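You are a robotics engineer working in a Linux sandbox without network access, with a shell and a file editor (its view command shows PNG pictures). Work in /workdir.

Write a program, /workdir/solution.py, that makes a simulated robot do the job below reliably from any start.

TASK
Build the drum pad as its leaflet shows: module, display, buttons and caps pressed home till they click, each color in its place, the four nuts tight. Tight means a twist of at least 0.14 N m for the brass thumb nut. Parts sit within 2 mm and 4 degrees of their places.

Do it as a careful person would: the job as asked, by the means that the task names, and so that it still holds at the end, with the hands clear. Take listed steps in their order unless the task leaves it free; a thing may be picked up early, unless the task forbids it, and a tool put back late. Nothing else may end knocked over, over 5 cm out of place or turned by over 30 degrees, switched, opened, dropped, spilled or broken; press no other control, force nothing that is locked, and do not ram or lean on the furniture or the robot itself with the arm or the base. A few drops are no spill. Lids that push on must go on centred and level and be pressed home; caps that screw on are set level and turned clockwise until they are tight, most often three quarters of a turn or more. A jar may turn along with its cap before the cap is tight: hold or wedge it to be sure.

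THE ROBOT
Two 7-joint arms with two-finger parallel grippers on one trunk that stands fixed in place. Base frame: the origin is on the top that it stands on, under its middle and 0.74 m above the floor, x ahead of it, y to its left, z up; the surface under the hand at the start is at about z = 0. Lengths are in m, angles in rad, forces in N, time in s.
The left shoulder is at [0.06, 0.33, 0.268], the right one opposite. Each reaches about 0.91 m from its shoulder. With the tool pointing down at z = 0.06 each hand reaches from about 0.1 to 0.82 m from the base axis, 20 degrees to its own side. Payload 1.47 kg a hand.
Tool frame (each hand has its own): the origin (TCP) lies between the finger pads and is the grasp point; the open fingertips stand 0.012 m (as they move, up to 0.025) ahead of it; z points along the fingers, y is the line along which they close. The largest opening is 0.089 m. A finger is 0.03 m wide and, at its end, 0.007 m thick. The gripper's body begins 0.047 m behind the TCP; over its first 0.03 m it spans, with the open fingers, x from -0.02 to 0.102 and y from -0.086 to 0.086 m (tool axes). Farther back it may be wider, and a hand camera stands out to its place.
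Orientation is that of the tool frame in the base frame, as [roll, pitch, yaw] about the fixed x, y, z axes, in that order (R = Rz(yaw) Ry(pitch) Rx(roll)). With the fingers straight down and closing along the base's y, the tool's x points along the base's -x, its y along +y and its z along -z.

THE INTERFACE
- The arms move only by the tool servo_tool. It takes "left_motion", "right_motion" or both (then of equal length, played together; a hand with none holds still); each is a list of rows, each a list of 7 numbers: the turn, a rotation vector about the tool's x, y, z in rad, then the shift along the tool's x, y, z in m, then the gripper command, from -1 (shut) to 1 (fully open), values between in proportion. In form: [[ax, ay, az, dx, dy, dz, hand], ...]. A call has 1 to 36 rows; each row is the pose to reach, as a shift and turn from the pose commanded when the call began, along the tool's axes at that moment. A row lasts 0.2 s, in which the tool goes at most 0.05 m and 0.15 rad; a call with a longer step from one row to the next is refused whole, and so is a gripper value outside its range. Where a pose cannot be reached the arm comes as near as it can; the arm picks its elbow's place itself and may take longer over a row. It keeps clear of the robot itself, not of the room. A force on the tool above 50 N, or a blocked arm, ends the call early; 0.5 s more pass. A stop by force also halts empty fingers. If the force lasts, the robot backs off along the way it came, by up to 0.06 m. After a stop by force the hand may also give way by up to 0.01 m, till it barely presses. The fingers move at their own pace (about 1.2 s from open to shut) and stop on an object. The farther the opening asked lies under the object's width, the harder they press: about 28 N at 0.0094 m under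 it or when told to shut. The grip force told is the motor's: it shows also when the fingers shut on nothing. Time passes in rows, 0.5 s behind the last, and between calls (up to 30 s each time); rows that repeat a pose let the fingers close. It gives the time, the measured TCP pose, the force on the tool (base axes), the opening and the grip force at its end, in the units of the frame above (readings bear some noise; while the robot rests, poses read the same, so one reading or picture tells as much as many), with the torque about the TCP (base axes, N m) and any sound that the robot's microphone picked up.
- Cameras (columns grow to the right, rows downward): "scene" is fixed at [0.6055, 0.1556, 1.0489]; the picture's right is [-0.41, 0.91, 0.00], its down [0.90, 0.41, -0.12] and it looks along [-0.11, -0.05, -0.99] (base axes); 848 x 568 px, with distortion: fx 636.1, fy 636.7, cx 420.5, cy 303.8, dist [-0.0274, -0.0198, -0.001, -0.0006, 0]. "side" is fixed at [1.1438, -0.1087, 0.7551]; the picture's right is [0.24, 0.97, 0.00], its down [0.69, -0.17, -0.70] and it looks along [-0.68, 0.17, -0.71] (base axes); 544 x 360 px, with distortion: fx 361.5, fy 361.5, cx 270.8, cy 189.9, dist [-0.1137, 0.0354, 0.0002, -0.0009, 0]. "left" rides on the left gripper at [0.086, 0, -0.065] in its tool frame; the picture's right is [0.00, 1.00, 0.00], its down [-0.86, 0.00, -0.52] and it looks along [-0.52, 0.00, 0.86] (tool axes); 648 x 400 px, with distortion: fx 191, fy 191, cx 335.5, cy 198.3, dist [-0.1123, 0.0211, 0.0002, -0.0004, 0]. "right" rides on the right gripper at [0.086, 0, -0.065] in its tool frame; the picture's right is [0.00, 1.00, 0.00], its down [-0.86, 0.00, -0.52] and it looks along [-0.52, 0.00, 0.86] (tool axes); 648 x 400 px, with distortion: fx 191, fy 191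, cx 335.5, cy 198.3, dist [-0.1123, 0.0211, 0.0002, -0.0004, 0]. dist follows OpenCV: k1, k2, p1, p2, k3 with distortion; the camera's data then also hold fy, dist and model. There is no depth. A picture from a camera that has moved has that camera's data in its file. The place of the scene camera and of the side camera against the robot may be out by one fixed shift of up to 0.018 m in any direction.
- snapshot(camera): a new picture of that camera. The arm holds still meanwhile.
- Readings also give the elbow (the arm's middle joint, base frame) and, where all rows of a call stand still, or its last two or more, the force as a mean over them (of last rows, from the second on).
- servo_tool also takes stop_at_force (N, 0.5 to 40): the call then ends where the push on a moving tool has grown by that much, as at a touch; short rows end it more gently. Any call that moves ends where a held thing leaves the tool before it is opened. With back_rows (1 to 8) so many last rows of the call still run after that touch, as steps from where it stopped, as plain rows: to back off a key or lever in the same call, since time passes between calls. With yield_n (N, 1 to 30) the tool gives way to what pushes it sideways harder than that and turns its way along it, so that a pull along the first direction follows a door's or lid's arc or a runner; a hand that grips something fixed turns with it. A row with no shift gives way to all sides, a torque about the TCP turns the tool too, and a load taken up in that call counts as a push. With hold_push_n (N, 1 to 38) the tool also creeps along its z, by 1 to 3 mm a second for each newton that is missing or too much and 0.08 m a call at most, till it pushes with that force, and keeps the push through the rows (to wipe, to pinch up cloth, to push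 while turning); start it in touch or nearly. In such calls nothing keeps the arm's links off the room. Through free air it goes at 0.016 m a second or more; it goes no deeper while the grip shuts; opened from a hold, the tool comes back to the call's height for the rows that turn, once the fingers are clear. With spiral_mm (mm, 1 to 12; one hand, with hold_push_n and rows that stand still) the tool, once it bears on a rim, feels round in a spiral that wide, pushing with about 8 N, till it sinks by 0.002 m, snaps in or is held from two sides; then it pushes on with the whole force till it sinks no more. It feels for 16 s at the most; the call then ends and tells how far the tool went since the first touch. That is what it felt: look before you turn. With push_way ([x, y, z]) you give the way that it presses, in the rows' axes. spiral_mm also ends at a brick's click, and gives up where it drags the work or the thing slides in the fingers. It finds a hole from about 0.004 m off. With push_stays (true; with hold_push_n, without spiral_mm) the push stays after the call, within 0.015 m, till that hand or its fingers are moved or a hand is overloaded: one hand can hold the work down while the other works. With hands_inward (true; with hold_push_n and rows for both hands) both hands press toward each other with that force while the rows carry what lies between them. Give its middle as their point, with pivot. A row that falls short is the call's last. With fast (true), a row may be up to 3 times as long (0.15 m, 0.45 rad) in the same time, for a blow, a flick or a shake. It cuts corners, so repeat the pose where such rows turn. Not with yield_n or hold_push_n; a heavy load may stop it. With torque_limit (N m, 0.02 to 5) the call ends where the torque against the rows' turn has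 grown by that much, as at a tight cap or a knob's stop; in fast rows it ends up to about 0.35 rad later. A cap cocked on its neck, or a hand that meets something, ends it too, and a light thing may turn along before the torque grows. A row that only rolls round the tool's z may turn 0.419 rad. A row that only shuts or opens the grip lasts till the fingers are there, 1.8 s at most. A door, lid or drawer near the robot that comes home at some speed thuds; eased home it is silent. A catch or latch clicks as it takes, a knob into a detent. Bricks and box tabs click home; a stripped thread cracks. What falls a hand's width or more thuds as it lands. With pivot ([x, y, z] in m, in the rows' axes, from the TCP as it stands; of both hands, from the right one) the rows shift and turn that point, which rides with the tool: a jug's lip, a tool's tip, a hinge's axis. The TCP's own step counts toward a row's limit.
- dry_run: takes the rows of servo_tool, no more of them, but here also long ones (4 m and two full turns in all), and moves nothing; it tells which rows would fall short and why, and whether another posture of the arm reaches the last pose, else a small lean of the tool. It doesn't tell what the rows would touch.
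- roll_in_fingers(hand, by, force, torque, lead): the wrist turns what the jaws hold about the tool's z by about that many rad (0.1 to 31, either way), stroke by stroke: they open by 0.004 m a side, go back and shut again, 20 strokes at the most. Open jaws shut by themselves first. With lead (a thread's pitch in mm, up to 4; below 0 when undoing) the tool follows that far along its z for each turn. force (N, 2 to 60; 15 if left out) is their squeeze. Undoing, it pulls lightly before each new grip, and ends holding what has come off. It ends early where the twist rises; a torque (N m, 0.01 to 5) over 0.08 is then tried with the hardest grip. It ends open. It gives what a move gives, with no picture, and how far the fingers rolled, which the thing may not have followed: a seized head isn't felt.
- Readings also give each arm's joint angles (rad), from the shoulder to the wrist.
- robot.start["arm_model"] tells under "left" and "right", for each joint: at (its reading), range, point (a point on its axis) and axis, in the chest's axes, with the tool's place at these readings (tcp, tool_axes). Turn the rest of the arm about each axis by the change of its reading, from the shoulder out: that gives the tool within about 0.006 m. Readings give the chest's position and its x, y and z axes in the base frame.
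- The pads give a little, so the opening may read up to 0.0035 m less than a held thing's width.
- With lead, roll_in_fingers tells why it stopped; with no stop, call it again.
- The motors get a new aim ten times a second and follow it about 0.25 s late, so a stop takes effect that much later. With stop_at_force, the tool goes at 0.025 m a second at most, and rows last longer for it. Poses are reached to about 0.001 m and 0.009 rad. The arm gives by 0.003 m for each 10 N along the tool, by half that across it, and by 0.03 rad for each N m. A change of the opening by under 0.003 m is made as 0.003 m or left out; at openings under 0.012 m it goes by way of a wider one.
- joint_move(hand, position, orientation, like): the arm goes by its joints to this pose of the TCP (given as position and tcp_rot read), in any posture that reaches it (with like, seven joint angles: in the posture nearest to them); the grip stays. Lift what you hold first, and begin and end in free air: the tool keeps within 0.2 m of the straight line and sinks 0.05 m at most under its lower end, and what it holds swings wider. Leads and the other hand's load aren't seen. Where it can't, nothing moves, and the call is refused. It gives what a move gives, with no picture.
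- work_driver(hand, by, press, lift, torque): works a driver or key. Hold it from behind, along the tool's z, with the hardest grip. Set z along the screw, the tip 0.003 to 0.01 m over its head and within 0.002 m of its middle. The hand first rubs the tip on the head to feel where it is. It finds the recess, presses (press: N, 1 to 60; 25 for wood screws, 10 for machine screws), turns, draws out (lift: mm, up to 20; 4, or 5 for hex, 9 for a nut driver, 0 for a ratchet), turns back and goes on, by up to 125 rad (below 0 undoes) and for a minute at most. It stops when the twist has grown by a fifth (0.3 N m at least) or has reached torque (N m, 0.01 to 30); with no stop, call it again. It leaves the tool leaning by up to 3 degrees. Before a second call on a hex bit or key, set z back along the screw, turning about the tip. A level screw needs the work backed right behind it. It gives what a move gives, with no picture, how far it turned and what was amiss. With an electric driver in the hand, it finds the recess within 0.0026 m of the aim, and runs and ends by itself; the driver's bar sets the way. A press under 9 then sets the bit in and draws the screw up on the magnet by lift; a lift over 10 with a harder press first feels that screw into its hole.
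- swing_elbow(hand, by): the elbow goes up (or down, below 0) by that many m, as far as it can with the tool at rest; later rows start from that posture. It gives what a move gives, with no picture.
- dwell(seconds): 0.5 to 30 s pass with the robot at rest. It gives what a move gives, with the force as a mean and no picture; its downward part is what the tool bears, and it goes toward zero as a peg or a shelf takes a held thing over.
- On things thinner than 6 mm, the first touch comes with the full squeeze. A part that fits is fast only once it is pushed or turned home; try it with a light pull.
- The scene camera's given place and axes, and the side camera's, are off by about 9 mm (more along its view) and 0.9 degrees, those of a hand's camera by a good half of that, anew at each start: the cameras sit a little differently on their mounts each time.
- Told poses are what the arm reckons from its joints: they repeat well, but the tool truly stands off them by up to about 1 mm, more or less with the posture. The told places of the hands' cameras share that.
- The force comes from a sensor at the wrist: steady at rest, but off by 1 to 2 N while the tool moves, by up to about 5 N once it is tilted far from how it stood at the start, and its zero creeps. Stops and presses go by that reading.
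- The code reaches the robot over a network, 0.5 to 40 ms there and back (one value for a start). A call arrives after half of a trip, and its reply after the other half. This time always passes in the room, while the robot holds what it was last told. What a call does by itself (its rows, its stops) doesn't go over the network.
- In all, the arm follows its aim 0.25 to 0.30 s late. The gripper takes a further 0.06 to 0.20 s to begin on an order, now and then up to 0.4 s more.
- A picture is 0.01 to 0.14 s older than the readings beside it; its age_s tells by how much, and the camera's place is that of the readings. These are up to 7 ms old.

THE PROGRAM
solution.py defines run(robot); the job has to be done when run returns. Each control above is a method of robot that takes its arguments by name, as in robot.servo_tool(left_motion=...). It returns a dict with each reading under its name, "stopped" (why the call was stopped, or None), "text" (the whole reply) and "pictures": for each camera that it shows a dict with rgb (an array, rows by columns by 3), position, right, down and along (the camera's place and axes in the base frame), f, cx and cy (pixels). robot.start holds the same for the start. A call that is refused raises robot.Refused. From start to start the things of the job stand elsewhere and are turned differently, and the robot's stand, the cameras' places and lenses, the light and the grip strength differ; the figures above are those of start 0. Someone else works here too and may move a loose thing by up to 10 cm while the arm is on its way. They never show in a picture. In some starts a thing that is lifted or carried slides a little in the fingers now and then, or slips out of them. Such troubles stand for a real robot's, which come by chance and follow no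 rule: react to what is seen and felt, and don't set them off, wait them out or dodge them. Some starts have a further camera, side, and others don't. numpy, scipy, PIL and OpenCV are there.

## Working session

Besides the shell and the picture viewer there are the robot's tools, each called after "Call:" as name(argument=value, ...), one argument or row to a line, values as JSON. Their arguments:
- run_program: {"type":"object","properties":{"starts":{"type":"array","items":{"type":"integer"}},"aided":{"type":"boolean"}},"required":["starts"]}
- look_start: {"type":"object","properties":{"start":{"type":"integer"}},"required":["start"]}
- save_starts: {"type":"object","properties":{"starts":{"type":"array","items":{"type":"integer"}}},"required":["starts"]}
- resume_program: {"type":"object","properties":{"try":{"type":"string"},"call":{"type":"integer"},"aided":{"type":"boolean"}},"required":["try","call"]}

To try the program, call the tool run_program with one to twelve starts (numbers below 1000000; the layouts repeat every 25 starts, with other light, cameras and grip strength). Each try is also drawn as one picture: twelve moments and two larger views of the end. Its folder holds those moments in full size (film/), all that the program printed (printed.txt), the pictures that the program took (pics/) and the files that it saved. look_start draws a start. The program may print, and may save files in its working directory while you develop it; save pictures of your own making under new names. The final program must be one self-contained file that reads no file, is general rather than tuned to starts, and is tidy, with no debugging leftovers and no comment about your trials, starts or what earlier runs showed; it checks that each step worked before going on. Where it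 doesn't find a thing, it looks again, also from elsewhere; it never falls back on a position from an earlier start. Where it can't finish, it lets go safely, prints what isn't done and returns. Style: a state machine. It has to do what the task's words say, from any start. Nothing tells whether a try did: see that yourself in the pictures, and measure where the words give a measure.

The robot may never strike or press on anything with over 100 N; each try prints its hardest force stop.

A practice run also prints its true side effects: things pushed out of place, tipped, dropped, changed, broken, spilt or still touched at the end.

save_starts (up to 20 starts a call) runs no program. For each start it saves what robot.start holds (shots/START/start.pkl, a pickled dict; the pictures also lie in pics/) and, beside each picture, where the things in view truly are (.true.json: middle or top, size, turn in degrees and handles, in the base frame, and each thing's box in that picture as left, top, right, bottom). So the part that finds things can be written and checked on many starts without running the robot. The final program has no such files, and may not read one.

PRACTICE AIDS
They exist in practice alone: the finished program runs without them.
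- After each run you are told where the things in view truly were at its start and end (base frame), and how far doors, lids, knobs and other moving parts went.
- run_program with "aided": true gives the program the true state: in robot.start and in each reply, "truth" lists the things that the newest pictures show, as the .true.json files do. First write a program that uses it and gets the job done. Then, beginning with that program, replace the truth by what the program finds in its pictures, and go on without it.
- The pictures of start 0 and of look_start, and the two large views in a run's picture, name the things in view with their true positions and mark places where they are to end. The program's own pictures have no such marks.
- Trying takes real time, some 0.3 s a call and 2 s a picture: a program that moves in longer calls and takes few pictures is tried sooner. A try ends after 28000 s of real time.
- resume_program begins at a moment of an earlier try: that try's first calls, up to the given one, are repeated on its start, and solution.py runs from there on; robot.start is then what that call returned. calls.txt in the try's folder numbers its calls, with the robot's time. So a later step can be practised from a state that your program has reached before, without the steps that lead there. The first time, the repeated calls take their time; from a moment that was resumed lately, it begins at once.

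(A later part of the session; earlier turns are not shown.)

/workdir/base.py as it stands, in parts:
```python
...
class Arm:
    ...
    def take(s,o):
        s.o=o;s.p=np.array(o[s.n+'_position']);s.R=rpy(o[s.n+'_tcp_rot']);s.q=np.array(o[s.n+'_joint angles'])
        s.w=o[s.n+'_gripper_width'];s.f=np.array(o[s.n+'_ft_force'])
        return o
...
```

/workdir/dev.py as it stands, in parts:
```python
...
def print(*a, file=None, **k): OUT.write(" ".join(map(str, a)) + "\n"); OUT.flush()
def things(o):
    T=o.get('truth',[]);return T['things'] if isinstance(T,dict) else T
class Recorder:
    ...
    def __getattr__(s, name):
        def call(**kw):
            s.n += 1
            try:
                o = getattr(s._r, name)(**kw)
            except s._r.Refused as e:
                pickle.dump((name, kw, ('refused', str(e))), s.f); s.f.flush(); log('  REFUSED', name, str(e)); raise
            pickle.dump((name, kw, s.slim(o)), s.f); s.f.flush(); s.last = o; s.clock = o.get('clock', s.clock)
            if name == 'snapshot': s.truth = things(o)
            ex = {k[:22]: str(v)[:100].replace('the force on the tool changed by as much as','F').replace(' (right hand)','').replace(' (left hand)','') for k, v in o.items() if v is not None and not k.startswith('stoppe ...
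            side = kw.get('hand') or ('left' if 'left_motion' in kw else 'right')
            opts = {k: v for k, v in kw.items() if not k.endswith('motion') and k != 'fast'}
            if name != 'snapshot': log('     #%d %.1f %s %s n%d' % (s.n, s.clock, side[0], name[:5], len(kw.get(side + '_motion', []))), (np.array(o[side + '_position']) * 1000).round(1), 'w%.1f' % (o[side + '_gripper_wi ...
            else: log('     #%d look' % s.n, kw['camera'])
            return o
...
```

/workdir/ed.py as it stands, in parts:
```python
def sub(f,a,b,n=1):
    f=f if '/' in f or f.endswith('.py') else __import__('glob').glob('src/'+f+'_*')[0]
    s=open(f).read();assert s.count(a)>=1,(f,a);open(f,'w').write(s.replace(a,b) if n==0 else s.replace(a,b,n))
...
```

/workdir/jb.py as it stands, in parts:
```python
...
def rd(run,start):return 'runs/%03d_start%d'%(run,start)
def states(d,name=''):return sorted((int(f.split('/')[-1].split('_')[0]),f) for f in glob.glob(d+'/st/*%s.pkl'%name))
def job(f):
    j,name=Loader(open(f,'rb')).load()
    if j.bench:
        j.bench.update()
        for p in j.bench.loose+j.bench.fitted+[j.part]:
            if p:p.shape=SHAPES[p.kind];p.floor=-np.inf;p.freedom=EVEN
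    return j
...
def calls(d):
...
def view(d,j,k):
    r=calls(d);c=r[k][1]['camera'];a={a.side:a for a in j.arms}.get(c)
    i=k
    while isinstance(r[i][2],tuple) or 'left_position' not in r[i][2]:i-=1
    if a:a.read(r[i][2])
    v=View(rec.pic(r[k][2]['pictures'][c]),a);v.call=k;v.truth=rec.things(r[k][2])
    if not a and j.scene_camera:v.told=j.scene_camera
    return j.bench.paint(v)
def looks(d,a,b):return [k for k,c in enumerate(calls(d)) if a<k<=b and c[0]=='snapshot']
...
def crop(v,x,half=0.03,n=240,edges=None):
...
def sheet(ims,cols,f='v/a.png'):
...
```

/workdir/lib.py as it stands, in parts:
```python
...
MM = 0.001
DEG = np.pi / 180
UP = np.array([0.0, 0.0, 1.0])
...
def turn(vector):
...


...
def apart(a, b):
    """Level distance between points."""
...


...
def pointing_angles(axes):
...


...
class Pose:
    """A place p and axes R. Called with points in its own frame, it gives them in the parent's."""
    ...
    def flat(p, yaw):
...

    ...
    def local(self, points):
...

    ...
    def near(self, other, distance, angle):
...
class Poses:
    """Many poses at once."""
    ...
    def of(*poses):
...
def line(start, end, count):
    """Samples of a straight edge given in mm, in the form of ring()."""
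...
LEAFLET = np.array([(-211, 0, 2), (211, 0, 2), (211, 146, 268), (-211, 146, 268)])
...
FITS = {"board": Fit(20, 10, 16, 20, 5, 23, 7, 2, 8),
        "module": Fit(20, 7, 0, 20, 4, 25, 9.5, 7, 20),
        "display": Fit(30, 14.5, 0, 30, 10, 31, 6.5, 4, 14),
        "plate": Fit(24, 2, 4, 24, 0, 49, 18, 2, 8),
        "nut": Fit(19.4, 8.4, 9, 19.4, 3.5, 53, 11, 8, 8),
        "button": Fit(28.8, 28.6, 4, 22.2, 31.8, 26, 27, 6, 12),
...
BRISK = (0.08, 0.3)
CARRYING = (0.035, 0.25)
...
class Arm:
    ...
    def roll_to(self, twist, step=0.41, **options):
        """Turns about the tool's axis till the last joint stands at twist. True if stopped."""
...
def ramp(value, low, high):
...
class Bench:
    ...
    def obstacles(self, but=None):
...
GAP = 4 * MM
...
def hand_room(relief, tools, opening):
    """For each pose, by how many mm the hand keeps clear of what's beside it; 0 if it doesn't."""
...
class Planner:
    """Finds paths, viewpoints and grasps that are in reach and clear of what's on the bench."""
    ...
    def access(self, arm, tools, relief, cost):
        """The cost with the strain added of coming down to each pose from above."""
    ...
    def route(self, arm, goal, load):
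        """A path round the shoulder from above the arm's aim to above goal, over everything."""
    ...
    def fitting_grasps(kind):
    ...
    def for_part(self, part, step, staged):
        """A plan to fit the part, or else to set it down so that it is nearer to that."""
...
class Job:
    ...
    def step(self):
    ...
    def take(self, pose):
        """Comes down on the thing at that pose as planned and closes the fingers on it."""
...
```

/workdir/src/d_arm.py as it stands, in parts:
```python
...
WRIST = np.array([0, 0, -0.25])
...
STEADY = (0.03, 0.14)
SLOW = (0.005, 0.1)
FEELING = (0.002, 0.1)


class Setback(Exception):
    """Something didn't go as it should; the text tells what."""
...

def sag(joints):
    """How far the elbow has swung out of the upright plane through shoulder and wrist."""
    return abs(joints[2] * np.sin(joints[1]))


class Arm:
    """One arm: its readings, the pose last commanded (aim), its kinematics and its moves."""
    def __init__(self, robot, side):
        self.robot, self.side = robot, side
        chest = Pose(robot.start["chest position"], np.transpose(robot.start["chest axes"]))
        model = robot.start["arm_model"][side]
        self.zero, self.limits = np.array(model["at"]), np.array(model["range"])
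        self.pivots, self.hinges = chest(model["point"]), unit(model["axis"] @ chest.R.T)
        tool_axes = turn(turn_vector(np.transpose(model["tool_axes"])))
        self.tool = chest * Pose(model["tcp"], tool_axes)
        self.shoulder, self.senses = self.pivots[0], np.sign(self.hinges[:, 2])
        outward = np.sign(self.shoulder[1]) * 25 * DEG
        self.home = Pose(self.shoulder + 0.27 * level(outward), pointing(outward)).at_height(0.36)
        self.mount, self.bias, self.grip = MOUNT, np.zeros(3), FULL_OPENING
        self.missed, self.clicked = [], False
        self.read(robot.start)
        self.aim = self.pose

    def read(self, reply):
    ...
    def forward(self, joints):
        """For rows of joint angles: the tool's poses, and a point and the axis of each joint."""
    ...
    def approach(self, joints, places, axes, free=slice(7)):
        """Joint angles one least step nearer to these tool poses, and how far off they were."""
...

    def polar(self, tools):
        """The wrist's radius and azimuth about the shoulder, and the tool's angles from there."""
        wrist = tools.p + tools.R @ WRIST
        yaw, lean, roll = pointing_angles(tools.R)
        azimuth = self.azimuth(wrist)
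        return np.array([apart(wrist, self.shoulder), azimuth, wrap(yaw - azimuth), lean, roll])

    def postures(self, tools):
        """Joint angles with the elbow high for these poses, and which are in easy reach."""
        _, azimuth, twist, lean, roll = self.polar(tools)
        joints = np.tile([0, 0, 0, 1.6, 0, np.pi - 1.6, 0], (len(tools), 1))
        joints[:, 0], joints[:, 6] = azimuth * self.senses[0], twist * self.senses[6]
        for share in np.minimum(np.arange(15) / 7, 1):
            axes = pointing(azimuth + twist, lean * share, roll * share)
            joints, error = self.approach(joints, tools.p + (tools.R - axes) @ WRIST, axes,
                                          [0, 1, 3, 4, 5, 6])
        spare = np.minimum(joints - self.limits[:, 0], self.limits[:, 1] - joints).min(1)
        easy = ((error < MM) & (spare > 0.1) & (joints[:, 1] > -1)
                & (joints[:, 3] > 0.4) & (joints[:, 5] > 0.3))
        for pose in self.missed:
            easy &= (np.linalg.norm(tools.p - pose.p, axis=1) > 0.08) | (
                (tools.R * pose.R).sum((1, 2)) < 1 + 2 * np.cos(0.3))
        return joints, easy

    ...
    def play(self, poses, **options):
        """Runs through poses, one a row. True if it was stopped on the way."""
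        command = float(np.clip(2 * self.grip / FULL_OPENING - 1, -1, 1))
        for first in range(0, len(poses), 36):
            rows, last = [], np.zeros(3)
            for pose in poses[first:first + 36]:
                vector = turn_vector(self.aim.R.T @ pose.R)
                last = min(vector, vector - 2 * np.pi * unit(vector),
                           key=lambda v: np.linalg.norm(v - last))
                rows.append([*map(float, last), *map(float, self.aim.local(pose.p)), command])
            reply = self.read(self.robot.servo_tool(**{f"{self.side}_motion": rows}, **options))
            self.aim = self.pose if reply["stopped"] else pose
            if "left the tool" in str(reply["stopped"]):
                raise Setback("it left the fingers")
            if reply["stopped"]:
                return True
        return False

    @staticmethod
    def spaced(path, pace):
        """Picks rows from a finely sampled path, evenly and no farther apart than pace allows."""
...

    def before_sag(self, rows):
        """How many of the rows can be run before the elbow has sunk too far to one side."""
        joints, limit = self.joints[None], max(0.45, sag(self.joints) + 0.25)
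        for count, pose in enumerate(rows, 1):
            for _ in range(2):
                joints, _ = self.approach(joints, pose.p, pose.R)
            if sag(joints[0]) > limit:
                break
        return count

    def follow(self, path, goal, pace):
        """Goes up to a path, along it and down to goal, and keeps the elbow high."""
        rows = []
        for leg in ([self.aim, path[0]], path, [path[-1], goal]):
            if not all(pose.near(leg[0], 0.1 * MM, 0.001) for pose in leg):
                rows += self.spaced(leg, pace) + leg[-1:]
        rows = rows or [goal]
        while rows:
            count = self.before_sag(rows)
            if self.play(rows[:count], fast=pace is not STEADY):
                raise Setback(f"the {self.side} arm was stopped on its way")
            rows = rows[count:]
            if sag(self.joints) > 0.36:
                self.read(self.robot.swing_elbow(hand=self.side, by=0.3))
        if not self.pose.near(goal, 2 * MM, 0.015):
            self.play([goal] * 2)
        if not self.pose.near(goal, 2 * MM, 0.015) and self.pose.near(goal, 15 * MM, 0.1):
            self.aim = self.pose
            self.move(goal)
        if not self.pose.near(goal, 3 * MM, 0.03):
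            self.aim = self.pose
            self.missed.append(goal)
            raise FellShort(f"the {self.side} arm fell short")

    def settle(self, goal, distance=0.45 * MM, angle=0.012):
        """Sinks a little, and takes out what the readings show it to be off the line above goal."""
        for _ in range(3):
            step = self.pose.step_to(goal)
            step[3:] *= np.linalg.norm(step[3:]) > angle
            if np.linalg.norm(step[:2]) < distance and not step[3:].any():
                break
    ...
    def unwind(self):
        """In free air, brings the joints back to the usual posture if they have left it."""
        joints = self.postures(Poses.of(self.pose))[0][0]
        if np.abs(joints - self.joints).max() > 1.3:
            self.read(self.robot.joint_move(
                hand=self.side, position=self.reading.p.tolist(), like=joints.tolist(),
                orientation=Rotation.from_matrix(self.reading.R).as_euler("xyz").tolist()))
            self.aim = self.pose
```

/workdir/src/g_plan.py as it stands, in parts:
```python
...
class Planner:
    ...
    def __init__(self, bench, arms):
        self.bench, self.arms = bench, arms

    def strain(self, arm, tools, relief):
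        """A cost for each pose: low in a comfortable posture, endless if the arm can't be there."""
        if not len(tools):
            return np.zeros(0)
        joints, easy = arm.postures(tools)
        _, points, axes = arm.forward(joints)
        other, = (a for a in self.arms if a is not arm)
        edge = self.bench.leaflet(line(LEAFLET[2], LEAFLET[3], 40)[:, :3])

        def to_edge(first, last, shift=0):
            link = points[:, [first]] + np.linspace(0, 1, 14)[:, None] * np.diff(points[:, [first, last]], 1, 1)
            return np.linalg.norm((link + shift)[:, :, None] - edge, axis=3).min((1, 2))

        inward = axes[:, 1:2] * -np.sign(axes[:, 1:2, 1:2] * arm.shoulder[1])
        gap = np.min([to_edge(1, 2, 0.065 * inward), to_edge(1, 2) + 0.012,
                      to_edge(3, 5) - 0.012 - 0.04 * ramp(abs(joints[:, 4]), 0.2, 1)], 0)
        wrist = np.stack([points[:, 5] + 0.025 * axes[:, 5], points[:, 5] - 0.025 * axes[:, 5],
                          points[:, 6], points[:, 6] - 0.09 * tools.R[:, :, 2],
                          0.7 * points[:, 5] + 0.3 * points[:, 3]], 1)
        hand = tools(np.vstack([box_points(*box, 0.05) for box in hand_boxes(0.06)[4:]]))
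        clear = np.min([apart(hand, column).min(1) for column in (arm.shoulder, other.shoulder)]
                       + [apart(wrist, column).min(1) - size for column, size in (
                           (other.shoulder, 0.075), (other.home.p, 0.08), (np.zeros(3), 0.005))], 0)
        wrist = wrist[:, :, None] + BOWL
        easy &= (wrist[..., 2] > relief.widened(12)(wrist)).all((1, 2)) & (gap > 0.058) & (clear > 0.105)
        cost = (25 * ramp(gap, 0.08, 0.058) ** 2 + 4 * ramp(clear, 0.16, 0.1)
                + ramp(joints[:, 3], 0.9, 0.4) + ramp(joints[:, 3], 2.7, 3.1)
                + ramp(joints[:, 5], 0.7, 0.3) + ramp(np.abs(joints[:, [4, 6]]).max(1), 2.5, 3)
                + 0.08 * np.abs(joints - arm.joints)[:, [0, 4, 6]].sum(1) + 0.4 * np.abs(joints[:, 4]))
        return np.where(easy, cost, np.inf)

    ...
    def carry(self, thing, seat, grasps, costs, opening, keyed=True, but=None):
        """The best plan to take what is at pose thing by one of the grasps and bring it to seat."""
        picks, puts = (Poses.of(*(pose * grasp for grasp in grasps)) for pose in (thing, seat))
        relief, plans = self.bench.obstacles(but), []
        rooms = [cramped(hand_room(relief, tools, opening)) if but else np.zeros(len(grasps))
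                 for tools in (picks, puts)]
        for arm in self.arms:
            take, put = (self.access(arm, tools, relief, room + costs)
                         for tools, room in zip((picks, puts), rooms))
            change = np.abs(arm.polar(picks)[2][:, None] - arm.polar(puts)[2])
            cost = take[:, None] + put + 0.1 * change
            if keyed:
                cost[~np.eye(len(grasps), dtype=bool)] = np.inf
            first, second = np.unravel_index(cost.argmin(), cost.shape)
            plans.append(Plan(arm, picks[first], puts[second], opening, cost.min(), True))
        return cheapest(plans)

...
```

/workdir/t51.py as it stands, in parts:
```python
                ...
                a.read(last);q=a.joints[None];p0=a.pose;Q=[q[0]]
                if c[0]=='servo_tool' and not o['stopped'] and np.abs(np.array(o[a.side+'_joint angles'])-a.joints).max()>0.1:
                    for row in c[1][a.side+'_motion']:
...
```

```bash
cd /workdir && cp -r src src_c8 && cat ed.py && cat > /tmp/p1.py <<'E'
from ed import *
sub('d','''def sag(joints):
    """How far the elbow has swung out of the upright plane through shoulder and wrist."""
    return abs(joints[2] * np.sin(joints[1]))


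''','')
sub('d','''FEELING = (0.002, 0.1)
''','''FEELING = (0.002, 0.1)
ELBOW_HELD = [0, 1, 3, 4, 5, 6]
''')
sub('d','''        self.missed, self.clicked = [], False
''','''        self.missed, self.clicked, self.leaflet_top = [], False, UP[None]
''')
sub('d','''            joints, error = self.approach(joints, tools.p + (tools.R - axes) @ WRIST, axes,
                                          [0, 1, 3, 4, 5, 6])
        spare = np.minimum(joints - self.limits[:, 0], self.limits[:, 1] - joints).min(1)
        easy = ((error < MM) & (spare > 0.1) & (joints[:, 1] > -1)
''','''            joints, error = self.approach(joints, tools.p + (tools.R - axes) @ WRIST, axes, ELBOW_HELD)
        easy = ((error < MM) & (self.spare(joints) > 0.1) & (joints[:, 1] > -1)
''')
sub('d','''    def polar(self, tools):''','''    def spare(self, joints):
        return np.minimum(joints - self.limits[:, 0], self.limits[:, 1] - joints).min(1)

    def gap(self, joints):
        """How far the upper arm, its bulge at the shoulder and the forearm keep off the leaflet."""
        _, points, axes = self.forward(joints)
        share = np.linspace(0, 1, 12)[:, None]

        def link(first, last, share):
            return points[:, [first]] + share * (points[:, [last]] - points[:, [first]])

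        inward = -np.sign(self.shoulder[1]) * axes[:, [1]]
        links = [(link(1, 2, share), 0.045),
                 (link(1, 2, 0.56 * share - 0.08) + inward * (0.055 + 0.03 * share), 0.037 * (1 + share)),
                 (link(3, 5, share), 0.065 + 0.04 * ramp(np.abs(joints[:, 4, None, None]), 0.2, 1))]
        return np.min([(np.linalg.norm(middle[:, :, None] - self.leaflet_top, axis=3) - radius).min((1, 2))
                       for middle, radius in links], 0)

    def polar(self, tools):''')
sub('d','''            reply = self.read(self.robot.servo_tool(**{f"{self.side}_motion": rows}, **options))
            self.aim = self.pose if reply["stopped"] else pose
            if "left the tool" in str(reply["stopped"]):
                raise Setback("it left the fingers")
            if reply["stopped"]:
                return True
        return False
''','''            if self.heed(self.robot.servo_tool(**{f"{self.side}_motion": rows}, **options), pose):
                return True
        return False

    def go_by_joints(self, joints):
        """In free air, takes the posture nearest to joints that has the tool at its aim."""
        angles = Rotation.from_matrix(self.aim.R).as_euler("xyz")
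        if self.heed(self.robot.joint_move(hand=self.side, position=(self.aim.p - self.bias).tolist(),
                                           orientation=angles.tolist(), like=joints.tolist()), self.aim):
            raise Setback(f"the {self.side} arm was stopped on its way")

    def heed(self, reply, goal):
        """Takes in the reply to a move to goal. True if it was stopped."""
        self.read(reply)
        self.aim = self.pose if reply["stopped"] else goal
        if "left the tool" in str(reply["stopped"]):
            raise Setback("it left the fingers")
        return bool(reply["stopped"])
''')
s=open('src/d_arm.py').read()
a=s.index('    def before_sag');b=s.index('        if not self.pose.near(goal, 2 * MM, 0.015):\n')
s=s[:a]+'''    def before_sag(self, rows):
        """How many of the rows can be run before the elbow sinks to one side or nears the leaflet."""
        joints = self.joints[None]
        for count, pose in enumerate(rows):
            for _ in range(2):
                joints, _ = self.approach(joints, pose.p, pose.R)
            if abs(joints[0, 2]) > 0.55 or self.gap(joints)[0] < 0.02:
                return count
        return len(rows)

    def right_elbow(self):
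        """With the tool at rest in free air, swings the elbow upright or away from the leaflet."""
        joints, ways, scores = np.tile(self.joints, (2, 1)), [], []
        possible = np.ones(2, bool)
        for swing in np.linspace(self.joints[2], [-0.35, 0.35], 30):
            joints = np.c_[joints[:, :2], swing, joints[:, 3:]]
            for _ in range(2):
                joints, error = self.approach(joints, self.aim.p, self.aim.R, ELBOW_HELD)
            possible &= (error < MM) & (self.spare(joints) > 0.08) | (not ways)
            ways.append(joints)
            scores.append(np.where(possible, np.minimum(self.gap(joints), 0.03) - 0.01 * np.abs(swing), -1))
        last, side = np.unravel_index(np.argmax(scores), np.shape(scores))
        way = np.array(ways)[:last + 1, side]
        while abs(way[-1, 2] - way[0, 2]) > 0.08:
            astray = np.linalg.norm(self.forward((way + way[0]) / 2)[0].p - self.aim.p, axis=1)
            way = way[max(1, (np.maximum.accumulate(astray) < 6 * MM).sum() - 1):]
            self.go_by_joints(way[0])

    def follow(self, path, goal, pace):
        """Goes up to a path, along it and down to goal. On the path it rights the elbow as needed."""
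        up, along, down = (
            [] if all(pose.near(leg[0], 0.1 * MM, 0.001) for pose in leg) else self.spaced(leg, pace) + leg[-1:]
            for leg in ([self.aim, path[0]], path, [path[-1], goal]))
        rows, least = up + along + down or [goal], len(up)
        while rows:
            count = self.before_sag(rows)
            if len(rows) == len(down):
                count = len(rows)
            sagging = count < len(rows)
            if sagging:
                count = min(max(count, least), len(rows) - len(down))
            if self.play(rows[:count], fast=pace is not STEADY):
                raise Setback(f"the {self.side} arm was stopped on its way")
            if sagging:
                with contextlib.suppress(self.robot.Refused):
                    self.right_elbow()
            rows, least = rows[count:], 1
'''+s[b:]
a=s.index('        if np.abs(joints - self.joints).max() > 1.3:')
s=s[:a]+'''        if np.abs(joints - self.joints).max() > 1.3:
            self.go_by_joints(joints)
'''+'\n\n'
open('src/d_arm.py','w').write(s)
s=open('src/g_plan.py').read()
a=s.index('        edge = self.bench.leaflet(');b=s.index('        wrist = np.stack([points[:, 5]')
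s=s[:a]+'        gap = arm.gap(joints)\n'+s[b:]
open('src/g_plan.py','w').write(s)
sub('g','(gap > 0.058)','(gap > 0)')
sub('g','25 * ramp(gap, 0.08, 0.058) ** 2','30 * ramp(gap, 0.025, 0) ** 2')
sub('g','''        self.bench, self.arms = bench, arms
''','''        self.bench, self.arms = bench, arms
        for arm in arms:
            arm.leaflet_top = bench.leaflet(line(LEAFLET[2], LEAFLET[3], 40)[:, :3])
''')
sub('g','''            change = np.abs(arm.polar(picks)[2][:, None] - arm.polar(puts)[2])
            cost = take[:, None] + put + 0.1 * change
''','''            before, after = arm.polar(picks)[2], arm.polar(puts)[2]
            cost = take[:, None] + put + 0.1 * np.abs(before[:, None] - after) + 0.3 * np.abs(after)
''')
E
PYTHONPATH=. python3 /tmp/p1.py; tail -c 200 src_c8/d_arm.py | cat -A | tail -4; ./build.sh; cat t11.py; cat t45.py
```

```text
def sub(f,a,b,n=1):
    f=f if '/' in f or f.endswith('.py') else __import__('glob').glob('src/'+f+'_*')[0]
    s=open(f).read();assert s.count(a)>=1,(f,a);open(f,'w').write(s.replace(a,b) if n==0 else s.replace(a,b,n))
def between(f,a,b,new):
    f=f if '/' in f or f.endswith('.py') else __import__('glob').glob('src/'+f+'_*')[0]
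    s=open(f).read();i=s.index(a);j=s.index(b,i+1);open(f,'w').write(s[:i]+new+s[j:])
   hand=self.side, position=self.reading.p.tolist(), like=joints.tolist(),$
                orientation=Rotation.from_matrix(self.reading.R).as_euler("xyz").tolist()))$
            self.aim = self.pose$
# offline planner test on the detected parts
from t5 import *
def desc(p):
    if not p:return 'NONE'
    a=pointing_angles(p.pick.R);b=pointing_angles(p.put.R)
    return '%s %s c%.1f pick(l%d r%d) put(l%d R%.2f)'%(p.arm.side[0],'FIT' if p.final else 'stage',p.cost,a[1]/DEG,a[2]/DEG,b[1]/DEG,apart(p.put.p,p.arm.shoulder))
def simulate(B,arms,verbose=True):
    P=Planner(B,arms);tot=0
    for a in arms:a.joints=a.postures(Poses.of(a.home))[0][0];a.aim=a.home
    for st in STEPS:
        t0=time.time()
        if st.kind in PANELS:
            p=P.for_panel(st)
            if verbose or not p or p.cost>5:print(' ',st,desc(p))
            B.mounted[st.kind]=st.place;B.update();continue
        c=[q for q in B.loose if (q.kind,q.colour)==(st.kind,st.colour)]
        if not c:print('  missing',st);continue
        part=c[0];txt='  %s tilt %d R(%.2f %.2f) z%.0f: '%(st,part.pose.tilt/DEG,*[apart(part.pose.p,a.shoulder) for a in arms],part.skin[:,2].min()/MM);bad=False
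        for k in range(5):
            p=P.for_part(part,st,k);txt+=desc(p)+' | '
            bad|=not p or p.cost>(6 if p.final else 13 if part.pose.tilt<140*DEG else 33)
            if not p or p.final:break
            tot+=1
            pose=p.put*p.pick.inverse()*part.pose
            if pose.tilt<45*DEG:pose=Pose.flat(pose.p,pose.yaw)
            else:pose=Pose(pose.p,turn(UP*heading(pose.axis))@turn([0,(84 if part.kind=='button' else 90)*DEG,0]))
            part.pose=pose.at_height(MAT+part.shape.depth(pose.R))
        B.loose.remove(part);B.fitted.append(part.at(st.place))
        if verbose or bad:print(txt,'%.1fs'%(time.time()-t0))
    print('  moves',tot)
if __name__=='__main__':
  for d in RUNS[int(sys.argv[1]):int(sys.argv[2])]:
    arms,V,W,T=load(d);B=Bench(W,Pose(*pickle.load(open('v/leaf_'+d[-2:]+'.pkl','rb'))))
    B.loose=[Part(k,c,Pose(p,R),s) for k,c,p,R,s in pickle.load(open('v/parts_'+d[-2:]+'.pkl','rb'))]
    print(d,len(B.loose));simulate(B,list(arms.values()),len(sys.argv)>3)
from jb import *
d=rd(18,51);r=calls(d)
for k in looks(d,670,760):
    T=rec.things(r[k][2]);print(k,[(t['name'],t['centre'],t['tilt']) for t in T if 'blue' in t['name'] and 'button' in t['name']])
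for k in range(677,686):print(k,r[k][2]['right_gripper_width'],r[k][2]['right_finger_force'],r[k][2].get('heard'),r[k][2]['text'][:0])
j=job(d+'/st/803_take_part.pkl');P=j.planner;part=j.part;step=j.step
print(part.pose.p,[apart(part.pose.p,a.shoulder) for a in j.arms],j.bench.mat.local(part.pose.p))
seat,grasps=j.bench.case*step.place,P.fitting_grasps(part.kind);rel=j.bench.obstacles(part)
for nm,pose in(('pick',part.pose),('put',seat)):
    T=Poses.of(*(Pose.flat(pose.p,pose.yaw)*g for g in grasps));print(nm,hand_room(rel,T,0.030))
    for a in j.arms:print(a.side,P.access(a,T,rel,np.zeros(len(T))).round(1),P.strain(a,T,rel).round(1))
for p in j.bench.loose:print(p.colour,p.kind,(j.bench.case.local(p.pose.p)/MM).round(),round(p.pose.tilt/DEG),round(p.score,2))
j=job(d+'/st/755_search.pkl');V=[view(d,j,k) for k in looks(d,755,781)];c=j.bench.case(np.array([0.05,0,0.01]))
ims=[crop(v,c,0.07,320) for v in j.bench.showing(V,c)[:5]];sheet(ims,5)
```

```bash
cd /workdir && cat > t58.py <<'E'
# kinematic replay of recorded travels through the present follow()
from jb import *
import time
class Mock:
    class Refused(Exception):pass
    def __init__(s,a):s.a=a;s.q=a.joints[None].copy();s.P=a.forward(s.q)[0][0];s.gap=[];s.n=0;s.t=0;s.jm=0;s.stray=0
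    def reply(s):
        P=s.a.forward(s.q)[0][0];k=s.a.side
        return {k+'_position':P.p,k+'_tcp_rot':Rotation.from_matrix(P.R).as_euler('xyz'),k+'_joint angles':s.q[0],k+'_gripper_width':0.03,k+'_ft_force':[0]*3,k+'_ft_torque':[0]*3,'stopped':None}
    def servo_tool(s,**kw):
        p0=s.P;rows=kw[s.a.side+'_motion'];s.n+=1;s.t+=0.5+0.2*len(rows)
        for row in rows:
            s.P=p0*Pose(row[3:6],turn(np.array(row[:3])))
            for _ in range(3):s.q,_=s.a.approach(s.q,s.P.p,s.P.R)
            s.q=np.clip(s.q,*s.a.limits.T)
            s.gap.append(s.a.gap(s.q)[0])
        return s.reply()
    def joint_move(s,like,**kw):
        like=np.array([like]);s.jm+=1;s.t+=0.8+np.abs(like-s.q).max()/0.9
        s.stray=max(s.stray,np.linalg.norm(s.a.forward((like+s.q)/2)[0].p-s.P.p));s.q=like;return s.reply()
for st in map(int,sys.argv[2:]):
    d=rd(int(sys.argv[1]),st);r=calls(d);j=job([s for s in states(d) if s[0]>10 and 'survey' not in s[1]][0][1]);P=Planner(j.bench,j.arms);t0=time.time()
    for a in j.arms:
        a.bias*=0;a.read(r[0][2]);m=a.robot=Mock(a);a.read(m.reply());a.aim=a.pose;a.missed=[];old=0;low=[];last=0;fs=0
        ks=[k for k,c in enumerate(r) if k and not isinstance(c[2],tuple) and (a.side+'_motion' in c[1] or c[1].get('hand')==a.side)]
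        trav=lambda k:r[k][1].get('fast') or r[k][0]!='servo_tool'
        for i,k in enumerate(ks):
            o=r[k][2];i0=k-1
            while 'clock' not in r[i0][2]:i0-=1
            goal=Pose(np.array(o[a.side+'_position']),Rotation.from_euler('xyz',o[a.side+'_tcp_rot']).as_matrix());m.gap=[]
            if trav(k):
                old+=0.5+0.2*len(r[k][1].get(a.side+'_motion',[0]*4))
                if i+1<len(ks) and ks[i+1]==k+1 and trav(k+1) and (r[k+1][0]!='servo_tool' or r[k][0]!='servo_tool'):continue
                try:a.follow([goal] if a.aim.near(goal,.012,.15) else P.route(a,goal,np.zeros((0,3))),goal,CARRYING if o[a.side+'_finger_force']>5 else BRISK)
                except FellShort:fs+=1;m.q=np.array([o[a.side+'_joint angles']]);m.P=a.forward(m.q)[0][0];a.read(m.reply());a.aim=a.pose;a.missed=[]
            else:
                t=m.t
                if len(r[k][1][a.side+'_motion'])>2 and abs(np.array(r[k][1][a.side+'_motion'])[:,2]).max()>0.3:a.roll_to(o[a.side+'_joint angles'][6]*a.senses[6] if 0 else a.twist-np.array(r[k][1][a.side+'_motion'])[-1,2])
                a.play([goal]);m.t=t
            if m.gap and min(m.gap)<0.008:low.append('%d%s:%.0f(q3 %.1f)'%(k,'t' if trav(k) else '',min(m.gap)*1000,a.joints[2]))
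        print(st,a.side[0],'old t %d new %d'%(old,m.t),'jm',m.jm,'short',fs,'stray %.0f'%(m.stray*1000),len(low),low[:7])
    print('  cpu %d'%(time.time()-t0))
E
export OMP_NUM_THREADS=1; (python3 t58.py 19 67 61 63 66 > /tmp/o1 2>&1 &  python3 t58.py 18 55 56 59 54 > /tmp/o2 2>&1; wait); cat /tmp/o1 /tmp/o2
```

```text
67 r old t 359 new 459 jm 74 short 1 stray 6 49 ['432:0(q3 -1.5)', '433:-78(q3 -1.7)', '434:-83(q3 -1.7)', '435:-76(q3 -1.8)', '436t:-73(q3 0.1)', '519:-13(q3 -1.5)', '520:-21(q3 -1.5)']
67 l old t 229 new 238 jm 22 short 0 stray 6 0 []
  cpu 16
61 r old t 241 new 272 jm 33 short 0 stray 6 7 ['202:-5(q3 -1.5)', '203:-85(q3 -1.7)', '204:-93(q3 -1.7)', '205:-86(q3 -1.8)', '206t:-87(q3 -2.6)', '740:7(q3 0.2)', '741:7(q3 0.2)']
61 l old t 160 new 190 jm 23 short 1 stray 13 1 ['359t:-37(q3 0.0)']
  cpu 11
63 r old t 220 new 237 jm 29 short 0 stray 6 2 ['766:7(q3 0.1)', '767:7(q3 0.1)']
63 l old t 86 new 88 jm 8 short 0 stray 6 0 []
  cpu 7
66 r old t 125 new 170 jm 29 short 0 stray 6 14 ['290:-1(q3 -1.3)', '291:-22(q3 -1.4)', '292:-62(q3 -1.7)', '293:-67(q3 -1.7)', '294:-51(q3 -1.8)', '295t:-73(q3 0.1)', '358:-2(q3 -1.2)']
66 l old t 226 new 261 jm 30 short 0 stray 6 25 ['192:8(q3 0.9)', '193:8(q3 0.9)', '196:7(q3 0.9)', '197:7(q3 0.9)', '198:7(q3 0.9)', '201:5(q3 0.9)', '202:6(q3 0.9)']
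  cpu 9
55 r old t 194 new 237 jm 32 short 0 stray 6 18 ['436:-60(q3 -1.6)', '437:-68(q3 -1.7)', '438:-63(q3 -1.7)', '439t:-70(q3 0.3)', '500:-7(q3 -1.5)', '501:-16(q3 -1.5)', '502:-1(q3 -1.6)']
55 l old t 158 new 163 jm 14 short 0 stray 6 0 []
  cpu 9
56 r old t 253 new 305 jm 45 short 0 stray 6 9 ['211:-64(q3 -1.6)', '212:-73(q3 -1.7)', '213:-68(q3 -1.8)', '214t:-79(q3 0.1)', '275:-19(q3 -1.5)', '276:-24(q3 -1.5)', '277:-4(q3 -1.6)']
56 l old t 126 new 129 jm 7 short 0 stray 6 0 []
  cpu 10
59 r old t 276 new 295 jm 45 short 0 stray 6 17 ['176t:-1(q3 0.0)', '179t:-1(q3 0.0)', '180:-8(q3 0.0)', '181:-8(q3 0.0)', '183t:-3(q3 0.1)', '234:-7(q3 -1.5)', '235:-28(q3 -1.5)']
59 l old t 151 new 169 jm 15 short 0 stray 6 0 []
  cpu 10
54 r old t 206 new 259 jm 44 short 0 stray 6 13 ['265:-57(q3 -1.6)', '266:-68(q3 -1.7)', '267:-61(q3 -1.7)', '268t:-74(q3 0.0)', '328:-21(q3 -1.5)', '329:-30(q3 -1.6)', '330:-12(q3 -1.7)']
54 l old t 180 new 188 jm 16 short 0 stray 6 0 []
  cpu 10
```

```bash
cd /workdir && python3 - <<'E'
s=open('t58.py').read()
a=s.index("                if len(r[k][1][a.side+'_motion'])>2");b=s.index("                a.play([goal])")
s=s[:a]+"""                if abs(np.array(r[k][1][a.side+'_motion'])[:,2]).max()>0.3:
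                    m.q=np.array([o[a.side+'_joint angles']]);m.P=a.forward(m.q)[0][0];a.read(m.reply());a.aim=a.pose;continue
"""+s[b:]
open('t58.py','w').write(s)
E
export OMP_NUM_THREADS=1; (python3 t58.py 19 67 61 63 66 60 62 64 65 > /tmp/o1 2>&1 &  python3 t58.py 18 55 56 59 54 50 58 > /tmp/o2 2>&1; wait); cat /tmp/o1 /tmp/o2 | grep -v cpu
```

```text
67 r old t 359 new 441 jm 69 short 1 stray 6 16 ['581:-5(q3 1.0)', '586:-6(q3 1.1)', '591:-5(q3 1.0)', '596:-6(q3 1.0)', '601:-6(q3 1.1)', '606:-6(q3 1.1)', '611:-6(q3 1.0)']
67 l old t 229 new 239 jm 23 short 0 stray 6 2 ['1092:8(q3 -0.2)', '1093:7(q3 -0.2)']
61 r old t 241 new 259 jm 30 short 0 stray 6 0 []
61 l old t 160 new 162 jm 13 short 0 stray 6 0 []
63 r old t 220 new 246 jm 36 short 0 stray 6 2 ['766:7(q3 0.1)', '767:7(q3 0.1)']
63 l old t 86 new 88 jm 8 short 0 stray 6 0 []
66 r old t 125 new 144 jm 21 short 0 stray 6 0 []
66 l old t 226 new 245 jm 22 short 0 stray 6 0 []
60 r old t 157 new 170 jm 14 short 0 stray 6 1 ['398:8(q3 1.1)']
60 l old t 296 new 306 jm 25 short 0 stray 6 0 []
62 r old t 268 new 312 jm 46 short 0 stray 6 2 ['985:4(q3 -0.3)', '986:4(q3 -0.3)']
62 l old t 311 new 323 jm 44 short 1 stray 6 0 []
64 r old t 286 new 314 jm 28 short 0 stray 6 0 []
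64 l old t 174 new 188 jm 22 short 0 stray 6 3 ['953:7(q3 -0.5)', '954:5(q3 -0.5)', '955:4(q3 -0.5)']
65 r old t 149 new 156 jm 14 short 0 stray 6 4 ['166:7(q3 0.9)', '176:8(q3 0.9)', '191:8(q3 0.9)', '201:8(q3 0.9)']
65 l old t 186 new 184 jm 12 short 0 stray 6 0 []
55 r old t 194 new 200 jm 12 short 0 stray 6 2 ['919:7(q3 0.2)', '920:6(q3 0.2)']
55 l old t 158 new 163 jm 14 short 0 stray 6 0 []
56 r old t 253 new 289 jm 37 short 0 stray 6 0 []
56 l old t 126 new 129 jm 7 short 0 stray 6 0 []
59 r old t 276 new 320 jm 46 short 1 stray 6 27 ['176t:-1(q3 0.0)', '179t:-1(q3 0.0)', '180:-8(q3 0.0)', '181:-8(q3 0.0)', '183t:-3(q3 0.1)', '196:6(q3 1.8)', '197:6(q3 1.8)']
59 l old t 151 new 169 jm 15 short 0 stray 6 0 []
54 r old t 206 new 228 jm 31 short 0 stray 6 0 []
54 l old t 180 new 188 jm 16 short 0 stray 6 0 []
50 r old t 231 new 250 jm 32 short 0 stray 6 3 ['1424:8(q3 0.0)', '1425:6(q3 0.0)', '1426:6(q3 0.0)']
50 l old t 273 new 286 jm 21 short 0 stray 6 0 []
58 r old t 127 new 138 jm 10 short 0 stray 6 0 []
58 l old t 265 new 263 jm 13 short 0 stray 6 0 []
```

```bash
cd /workdir && ./lg 19 60 | sed -n '1,400p' | grep -v "pressed\|held\|board ERR\|plate ERR\|in_fingers\|height" | awk '/display/{f=1} f' | head -22; echo ...; ./lg 19 60 620 735 | grep -v "^ #\|fit_edges\|^Setback" | cut -c1-150 | head -50
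```

```text
#94 155.2 inspect the slate display at (0, 52)
 part sc 0.56 lead 0.08 tilt 0 l stage c4.8 pick(l0 r0) put(l0 R0.70) ERR [ 0.64 -0.27 0. ] tilt 0.0/0 yaw 0.76
#105 169.6 take_part the slate display at (0, 52)
#108 176.4 set_down the slate display at (0, 52)
#113 184.9 inspect the slate display at (0, 52)
 part sc 0.50 lead 0.07 tilt 0 l stage c4.3 pick(l0 r0) put(l0 R0.70) ERR [ 0.97 0.1 -0.01] tilt 0.0/0 yaw -0.90
#117 191.3 take_part the slate display at (0, 52)
#120 199.4 set_down the slate display at (0, 52)
#125 207.0 inspect the slate display at (0, 52)
 part sc 0.51 lead 0.06 tilt 0 l stage c4.3 pick(l0 r0) put(l0 R0.70) ERR [ 1.09 -0.23 -0.01] tilt 0.0/0 yaw 0.16
#129 213.4 take_part the slate display at (0, 52)
#133 221.3 set_down the slate display at (0, 52)
#138 228.9 inspect the slate display at (0, 52)
 part sc 0.60 lead 0.10 tilt 0 l FIT c6.4 pick(l0 r0) put(l0 R0.51) ERR [1.09 0.03 0. ] tilt 0.0/0 yaw -0.28
#142 233.6 take_part the slate display at (0, 52)
#145 240.1 fit_part the slate display at (0, 52)
#219 301.3 fit_part the slate display at (0, 52)
#235 316.0 press the slate display at (0, 52)
#245 325.0 take_panel the plate
#255 340.4 fit_panel the plate
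#268 355.2 inspect the brass nut at (-100, -72)
 part sc 0.93 lead 0.31 tilt 0 l FIT c0.4 pick(l0 r0) put(l0 R0.67) ERR [ 1.18 -0.96 -0.5 ] tilt 0.0/0 yaw -175.00
...
STATE #629 912.4 inspect the red button at (-72, -8) wall 2458
SETBACK the red button at (-72, -8) there is no way to take it
STATE #633 946.4 recover the red button at (-72, -8) wall 2491
STATE #636 951.3 inspect the red button at (-72, -8) wall 2495
SETBACK the red button at (-72, -8) there is no way to take it
STATE #641 957.4 recover the red button at (-72, -8) wall 2504
STATE #644 963.0 inspect the red button at (-72, -8) wall 2509
SETBACK the red button at (-72, -8) there is no way to take it
STATE #650 969.9 recover the red button at (-72, -8) wall 2520
STATE #653 975.7 inspect the red button at (-72, -8) wall 2525
SETBACK the red button at (-72, -8) there is no way to take it
STATE #657 981.9 recover the red button at (-72, -8) wall 2534
STATE #660 987.2 inspect the red button at (-72, -8) wall 2539
SETBACK the red button at (-72, -8) there is no way to take it
STATE #664 992.1 recover the red button at (-72, -8) wall 2547
STATE #667 997.9 inspect the red button at (-72, -8) wall 2553
SETBACK the red button at (-72, -8) there is no way to take it
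STATE #675 1006.8 recover the red button at (-72, -8) wall 2564
STATE #678 1012.1 inspect the red button at (-72, -8) wall 2569
 part sc 0.73 lead 0.32 tilt 84 l stage c8.8 pick(l-7 r0) put(l70 R0.46) ERR [ 1.32 -1.02 -0.49] tilt 84.0/84 yaw 113.58
STATE #682 1018.6 take_part the red button at (-72, -8) wall 2579
STATE #685 1027.4 set_down the red button at (-72, -8) wall 2590
STATE #695 1045.6 inspect the red button at (-72, -8) wall 2618
 part sc 0.93 lead 0.33 tilt 0 l FIT c0.4 pick(l0 r0) put(l0 R0.60) ERR [ 2.02 -0.33 0.25] tilt 0.0/0 yaw -77.03
STATE #699 1050.6 take_part the red button at (-72, -8) wall 2625
STATE #703 1057.0 fit_part the red button at (-72, -8) wall 2632
 in_fingers [-0.2 0. ]
 held [ 0.19 0.02 37.86] [-0. 0. 0.13] ERR [ 1.57 -0.12 -0.55] tilt 0.1/0 yaw -77.68
 board ERR [ 1.66 -0.32 -20. ] tilt 0.0/0 yaw -0.53
 plate ERR [ 0.66 -0.32 2. ] tilt 0.0/0 yaw -0.53
 pressed calls 7 over floor 1.9 True
 height -0.1 clicked True xy [-1.17 0.44]
STATE #718 1074.4 press the red button at (-72, -8) wall 2674
STATE #719 1075.4 inspect the yellow button at (-24, -8) wall 2674
 part sc 0.78 lead 0.15 tilt 0 l FIT c0.3 pick(l0 r0) put(l0 R0.57) ERR [ 1.11 -0.56 0.25] tilt 0.0/0 yaw -90.00
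STATE #723 1080.3 take_part the yellow button at (-24, -8) wall 2681
SETBACK the yellow button at (-24, -8) the fingers didnt close on it as they should
STATE #728 1089.6 recover the yellow button at (-24, -8) wall 2691
STATE #731 1094.4 inspect the yellow button at (-24, -8) wall 2694
```

```bash
cd /workdir && sed -n 90,211p src/f_bench.py
```

```text
class Bench:
    """The mat, the leaflet, the panels, the loose parts and the parts that are fitted."""

    def __init__(self, panels, leaflet):
        self.panels, self.leaflet = dict(panels), leaflet
        self.mat = panels["case"].at_height(0)
        self.stands = [(panels[name].at_height(0), box) for name in panels for box in PANELS[name].stand]
        self.loose, self.fitted, self.mounted, self.fallen = [], [], {}, set()
        self.update()

    @property
    def case(self):
        return self.panels["case"]

    def update(self):
        """Brings the ground up to date with the panels."""
        for name, place in self.mounted.items():
            self.panels[name] = self.case * place
        blocks = [(pose, box) for name, pose in self.panels.items() for box in PANELS[name].blocks]
        self.ground = Relief(self.mat).with_blocks(
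            [(self.mat, MAT_BLOCK)] + self.stands + blocks + [(self.leaflet, b) for b in LEAFLET_BLOCKS])

    def obstacles(self, but=None):
        fitted = [part.at(self.case * part.pose) for part in self.fitted]
        return self.ground.with_parts([part for part in self.loose if part is not but] + fitted)

    def outline(self, name, view):
        """The edges that a view should show of a panel; of the case, with what is mounted in it."""
        places = {name: Pose(), **(self.mounted if name == "case" else {})}
        top = "plate" if "plate" in places else name
        edges = np.vstack([placed(PANELS[key].edges, places[key])
                           for key in places if top != "plate" or key == top])
        for part in self.fitted:
            if part.kind in ("button", "cap"):
                edges = edges[apart(edges[:, :3], part.pose.p) > 0.014]
        points = self.panels[name](edges[:, :3])
        rays = points + np.arange(0.007, 0.08, 0.002)[:, None, None] * unit(view.camera.p - points)
        return edges[(self.obstacles().widened(2)(rays) < rays[..., 2] + MM).all(0)], top, places[top]

    def locate(self, view, name="case", freedom=LIFTED, spot=(0, 0, 0)):
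        """Finds a panel again, most exactly at a spot of its frame. Gives its pose as seen."""
        (edges, top, place), old = self.outline(name, view), self.panels[name]
        fallen = name in self.fallen
        freedom = ADRIFT if fallen else freedom
        pose, share = fit_edges(edges, old, [view], freedom, (8, 5) * fallen + (4, 2.5, 1.5, 1.2))
        if share < 0.65:
            yaws = self.panels[top].yaw + np.arange(-40, 41, 2) * DEG
            rough = search_panel(PANELS[top], view, self.panels[top].p, 0.11, yaws, 2 * MM)
            again = fit_edges(edges, rough * place.inverse(), [view], freedom)
            pose, share = max((pose, share), again, key=lambda fit: fit[1])
        if share < 0.45:
            raise Setback(f"the {name} doesn't show where it was")
        ray = pose(spot) - view.camera.p
        point = view.camera.p + ray * (old(spot)[2] - view.camera.p[2]) / ray[2]
        self.panels[name] = pose if fallen else Pose.flat(point, pose.yaw) * Pose(np.negative(spot))
        self.update()
        return pose

    def find_again(self, name, scene):
        """Finds a panel that has fallen, in the scene camera's picture."""
        rough = search_panel(PANELS[name], scene, np.r_[self.case.p[:2], 0.03], 0.42,
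                             np.arange(0, 360, 4) * DEG, 3 * MM)
        self.panels[name] = fit_edges(PANELS[name].edges, rough, [scene], ADRIFT)[0]
        self.fallen.add(name)
        self.update()

    def renew(self, found, views, centre, radius, wanted):
        """Replaces the loose parts that the views show by those found, up to the numbers wanted."""
        kept = [part for part in self.loose
                if (apart(part.pose.p, centre) > radius or len(self.showing(views, part.pose.p)) < 2)
                and all(apart(part.pose.p, new.pose.p) > 0.014 for new in found)]
        self.loose, wanted = [], list(wanted)
        for part in sorted(found + kept, key=lambda part: -part.score - 0.1 * (part in found)):
            if (part.kind, part.colour) in wanted:
                wanted.remove((part.kind, part.colour))
                self.loose.append(part)

    def paint(self, view):
        (u0, v0, _), (u1, v1, z) = MAT_BLOCK + np.array([[4, 4, 0], [-4, -4, 0]]) * MM
        if not view.tints:
            paint(view, self.mat(np.mgrid[u0:u1:3 * MM, v0:v1:3 * MM, z:z:1j].reshape(3, -1).T))
        return view

    def showing(self, views, point):
        """Those of the views that show point and what is around it, the sharpest first."""
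        around = point + box_points((-0.012, -0.012, 0), (0.012, 0.012, 0.012), 0.012)
        shown = []
        for view in views:
            ray = point + np.arange(0.012, 0.3, 0.002)[:, None] * unit(view.camera.p - point)
            if view.sees(around).mean() > 0.85 and (self.ground(ray) < ray[:, 2] + 3 * MM).all():
                shown.append(view)
        return sorted(shown, key=lambda view: -sharpness(view, point))[:5]

    def find_parts(self, views, centre, radius, lost=None, steps=()):
        """The loose parts within radius of centre.

        One of the colour lost may also lie on a panel, or stand in the seat of one of the steps.
        """
        seats = [(step.kind, self.case * step.place) for step in steps]
        grid = ground_grid(centre, radius + 0.05, 3 * MM, 0)
        grid[..., 2] = self.ground.widened(-4)(grid) + 9 * MM
        found = [part.at(self.case * part.pose) for part in self.fitted]
        for _, colour, point in blobs(views, grid, 3 * MM):
            u, v, _ = self.mat.local(point)
            taken = any(part.colour == colour and np.linalg.norm(part.skin - point, axis=1).min() < 0.009
                        for part in found)
            built_on = self.ground(point) > MAT + MM or any(
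                PANELS[name].covers(pose, point, 4 * MM) for name, pose in self.panels.items())
            if (taken or apart(point, centre) > radius + 0.02 or abs(u) > 0.58 or not -0.26 < v < 0.24
                    or point[2] > 0.075 or (built_on and colour != lost)):
                continue
            shown = self.showing(views, point)
            part = identify(colour, point, self.ground, shown, seats) if len(shown) > 1 else None
            if part and part.score > 0.27:
                found.append(part)
        kept = found[:len(self.fitted)]
        for part in sorted(found[len(kept):], key=lambda part: -part.score):
            if all(np.linalg.norm(part.pose.p - other.pose.p) > 0.016 for other in kept):
                kept.append(part)
        return [part for part in kept[len(self.fitted):] if apart(part.pose.p, centre) < radius]
```

```bash
cd /workdir && cat > t59.py <<'E'
from jb import *
def desc(p):
    if not p:return 'NONE'
    a=pointing_angles(p.pick.R);b=pointing_angles(p.put.R)
    return '%s %s c%.1f pick(l%d r%d) put(l%d R%.2f)'%(p.arm.side[0],'FIT' if p.final else 'stage',p.cost,a[1]/DEG,a[2]/DEG,b[1]/DEG,apart(p.put.p,p.arm.shoulder))
def J(d,n):
    j=job(glob.glob(d+'/st/%s*.pkl'%n)[0]);j.planner=Planner(j.bench,j.arms);return j
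if __name__=='__main__':
  d=rd(19,60)
  j=J(d,'117_take');P=j.planner;part=j.part;step=j.step
  print(j.bench.mat.local(part.pose.p),[apart(part.pose.p,a.shoulder) for a in j.arms],[j.bench.mat.local(a.shoulder) for a in j.arms])
  seat,grasps=j.bench.case*step.place,P.fitting_grasps(part.kind);rel=j.bench.obstacles(part)
  for nm,pose in(('pick',part.pose),('put',seat)):
    T=Poses.of(*(Pose.flat(pose.p,pose.yaw)*g for g in grasps));print(nm,hand_room(rel,T,FITS['display'].neck+2*GAP).astype(int))
    for a in j.arms:print(a.side,P.access(a,T,rel,np.zeros(len(T))).round(0))
  print(FITS['display'])
  r=calls(d)
  for n in ('629_insp','636_insp','644_insp','667_insp','678_insp','682_take'):
    j=J(d,n);p=j.part;print(n,j.bench.mat.local(p.pose.p)*1000,p.pose.tilt/DEG,p.score,desc(j.planner.for_part(p,j.step,j.moves)),[apart(p.pose.p,a.shoulder) for a in j.arms])
    k=looks(d,int(n[:3])-6,int(n[:3])+4)[-1];print('   ',[(t['centre'],t['tilt']) for t in rec.things(r[k][2]) if 'button' in t['name'] and apart(np.array(t['centre']),p.pose.p)<0.05],p.pose.p*1000)
  j=J(d,'636_insp');V=[view(d,j,k) for k in (looks(d,636,641)+looks(d,667,682))];sheet([crop(v,j.part.pose.p,0.07,260) for v in V[:6]],6)
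E
python3 t59.py
```

```text
[-0.09 -0.13  0.02] [np.float64(0.5970839496226636), np.float64(0.6988418217704759)] [array([-0.32,  0.43,  0.27]), array([0.34, 0.43, 0.27])]
pick [12  8  5  5  0  0  0  0  8 12 12 12 12  8  8  5  0  2  0  0  8 12 12 12]
right [inf  1.  1.  0.  0.  0.  0.  0.  0.  0.  0.  0.  0.  0.  0.  0.  0.  0.  0.  0.  0.  0.  0.  1.]
left [ 0.  0.  0.  0.  0.  0.  0.  0.  0.  0.  0.  0.  0.  0.  0.  0.  0.  0.  0.  1. inf  1.  1.  0.]
put [0 0 0 0 0 0 2 0 0 0 0 0 0 0 0 0 0 0 2 0 0 0 0 0]
right [ 0.  0.  0.  0.  0.  0.  0.  1. inf inf  1.  0.  0.  0.  0.  0.  0.  0.  0.  0.  0.  0.  0.  0.]
left [ 0.  0.  1. inf  1.  1.  0.  0.  0.  0.  0.  0.  0.  0.  0.  0.  0.  0.  0.  0.  0.  0.  0.  0.]
<lib.Fit object at 0x7f459c97b4d0>
629_insp [280.98 -88.63  22.52] 84.00714266034609 0.6658028695076098 NONE [np.float64(0.7907528277572036), np.float64(0.5178739635190108)]
    [([0.581, 0.305, 0.028], 0), ([0.573, 0.271, 0.023], 84)] [574.45 270.53  22.52]
636_insp [280.88 -88.71  22.51] 84.001024495396 0.6972133950036629 NONE [np.float64(0.7907303961192584), np.float64(0.5179676759140522)]
    [([0.581, 0.305, 0.028], 0), ([0.573, 0.271, 0.023], 84)] [574.53 270.43  22.51]
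644_insp [280.71 -88.9   22.51] 83.99982020477077 0.6937370177475221 NONE [np.float64(0.7907252254704491), np.float64(0.5181756842243214)]
    [([0.581, 0.305, 0.028], 0), ([0.573, 0.271, 0.023], 84)] [574.72 270.26  22.51]
667_insp [280.6  -88.94  22.51] 84.00300981084536 0.6947693095192734 NONE [np.float64(0.7906638785990175), np.float64(0.518225790789558)]
    [([0.581, 0.305, 0.028], 0), ([0.573, 0.271, 0.023], 84)] [574.76 270.14  22.51]
678_insp [216.1  -91.8   22.53] 84.0228453933459 0.6665413996867683 l stage c8.8 pick(l-7 r15) put(l70 R0.46) [np.float64(0.7448680002478579), np.float64(0.5323355088126989)]
    [([0.577, 0.207, 0.023], 84)] [577.61 205.64  22.53]
682_take [216.43 -92.52  22.51] 84.00873951758948 0.7321998316281589 l stage c8.8 pick(l-7 r0) put(l70 R0.46) [np.float64(0.7456076616807029), np.float64(0.5329562455630155)]
    [([0.577, 0.207, 0.023], 84)] [578.32 205.98  22.51]
```

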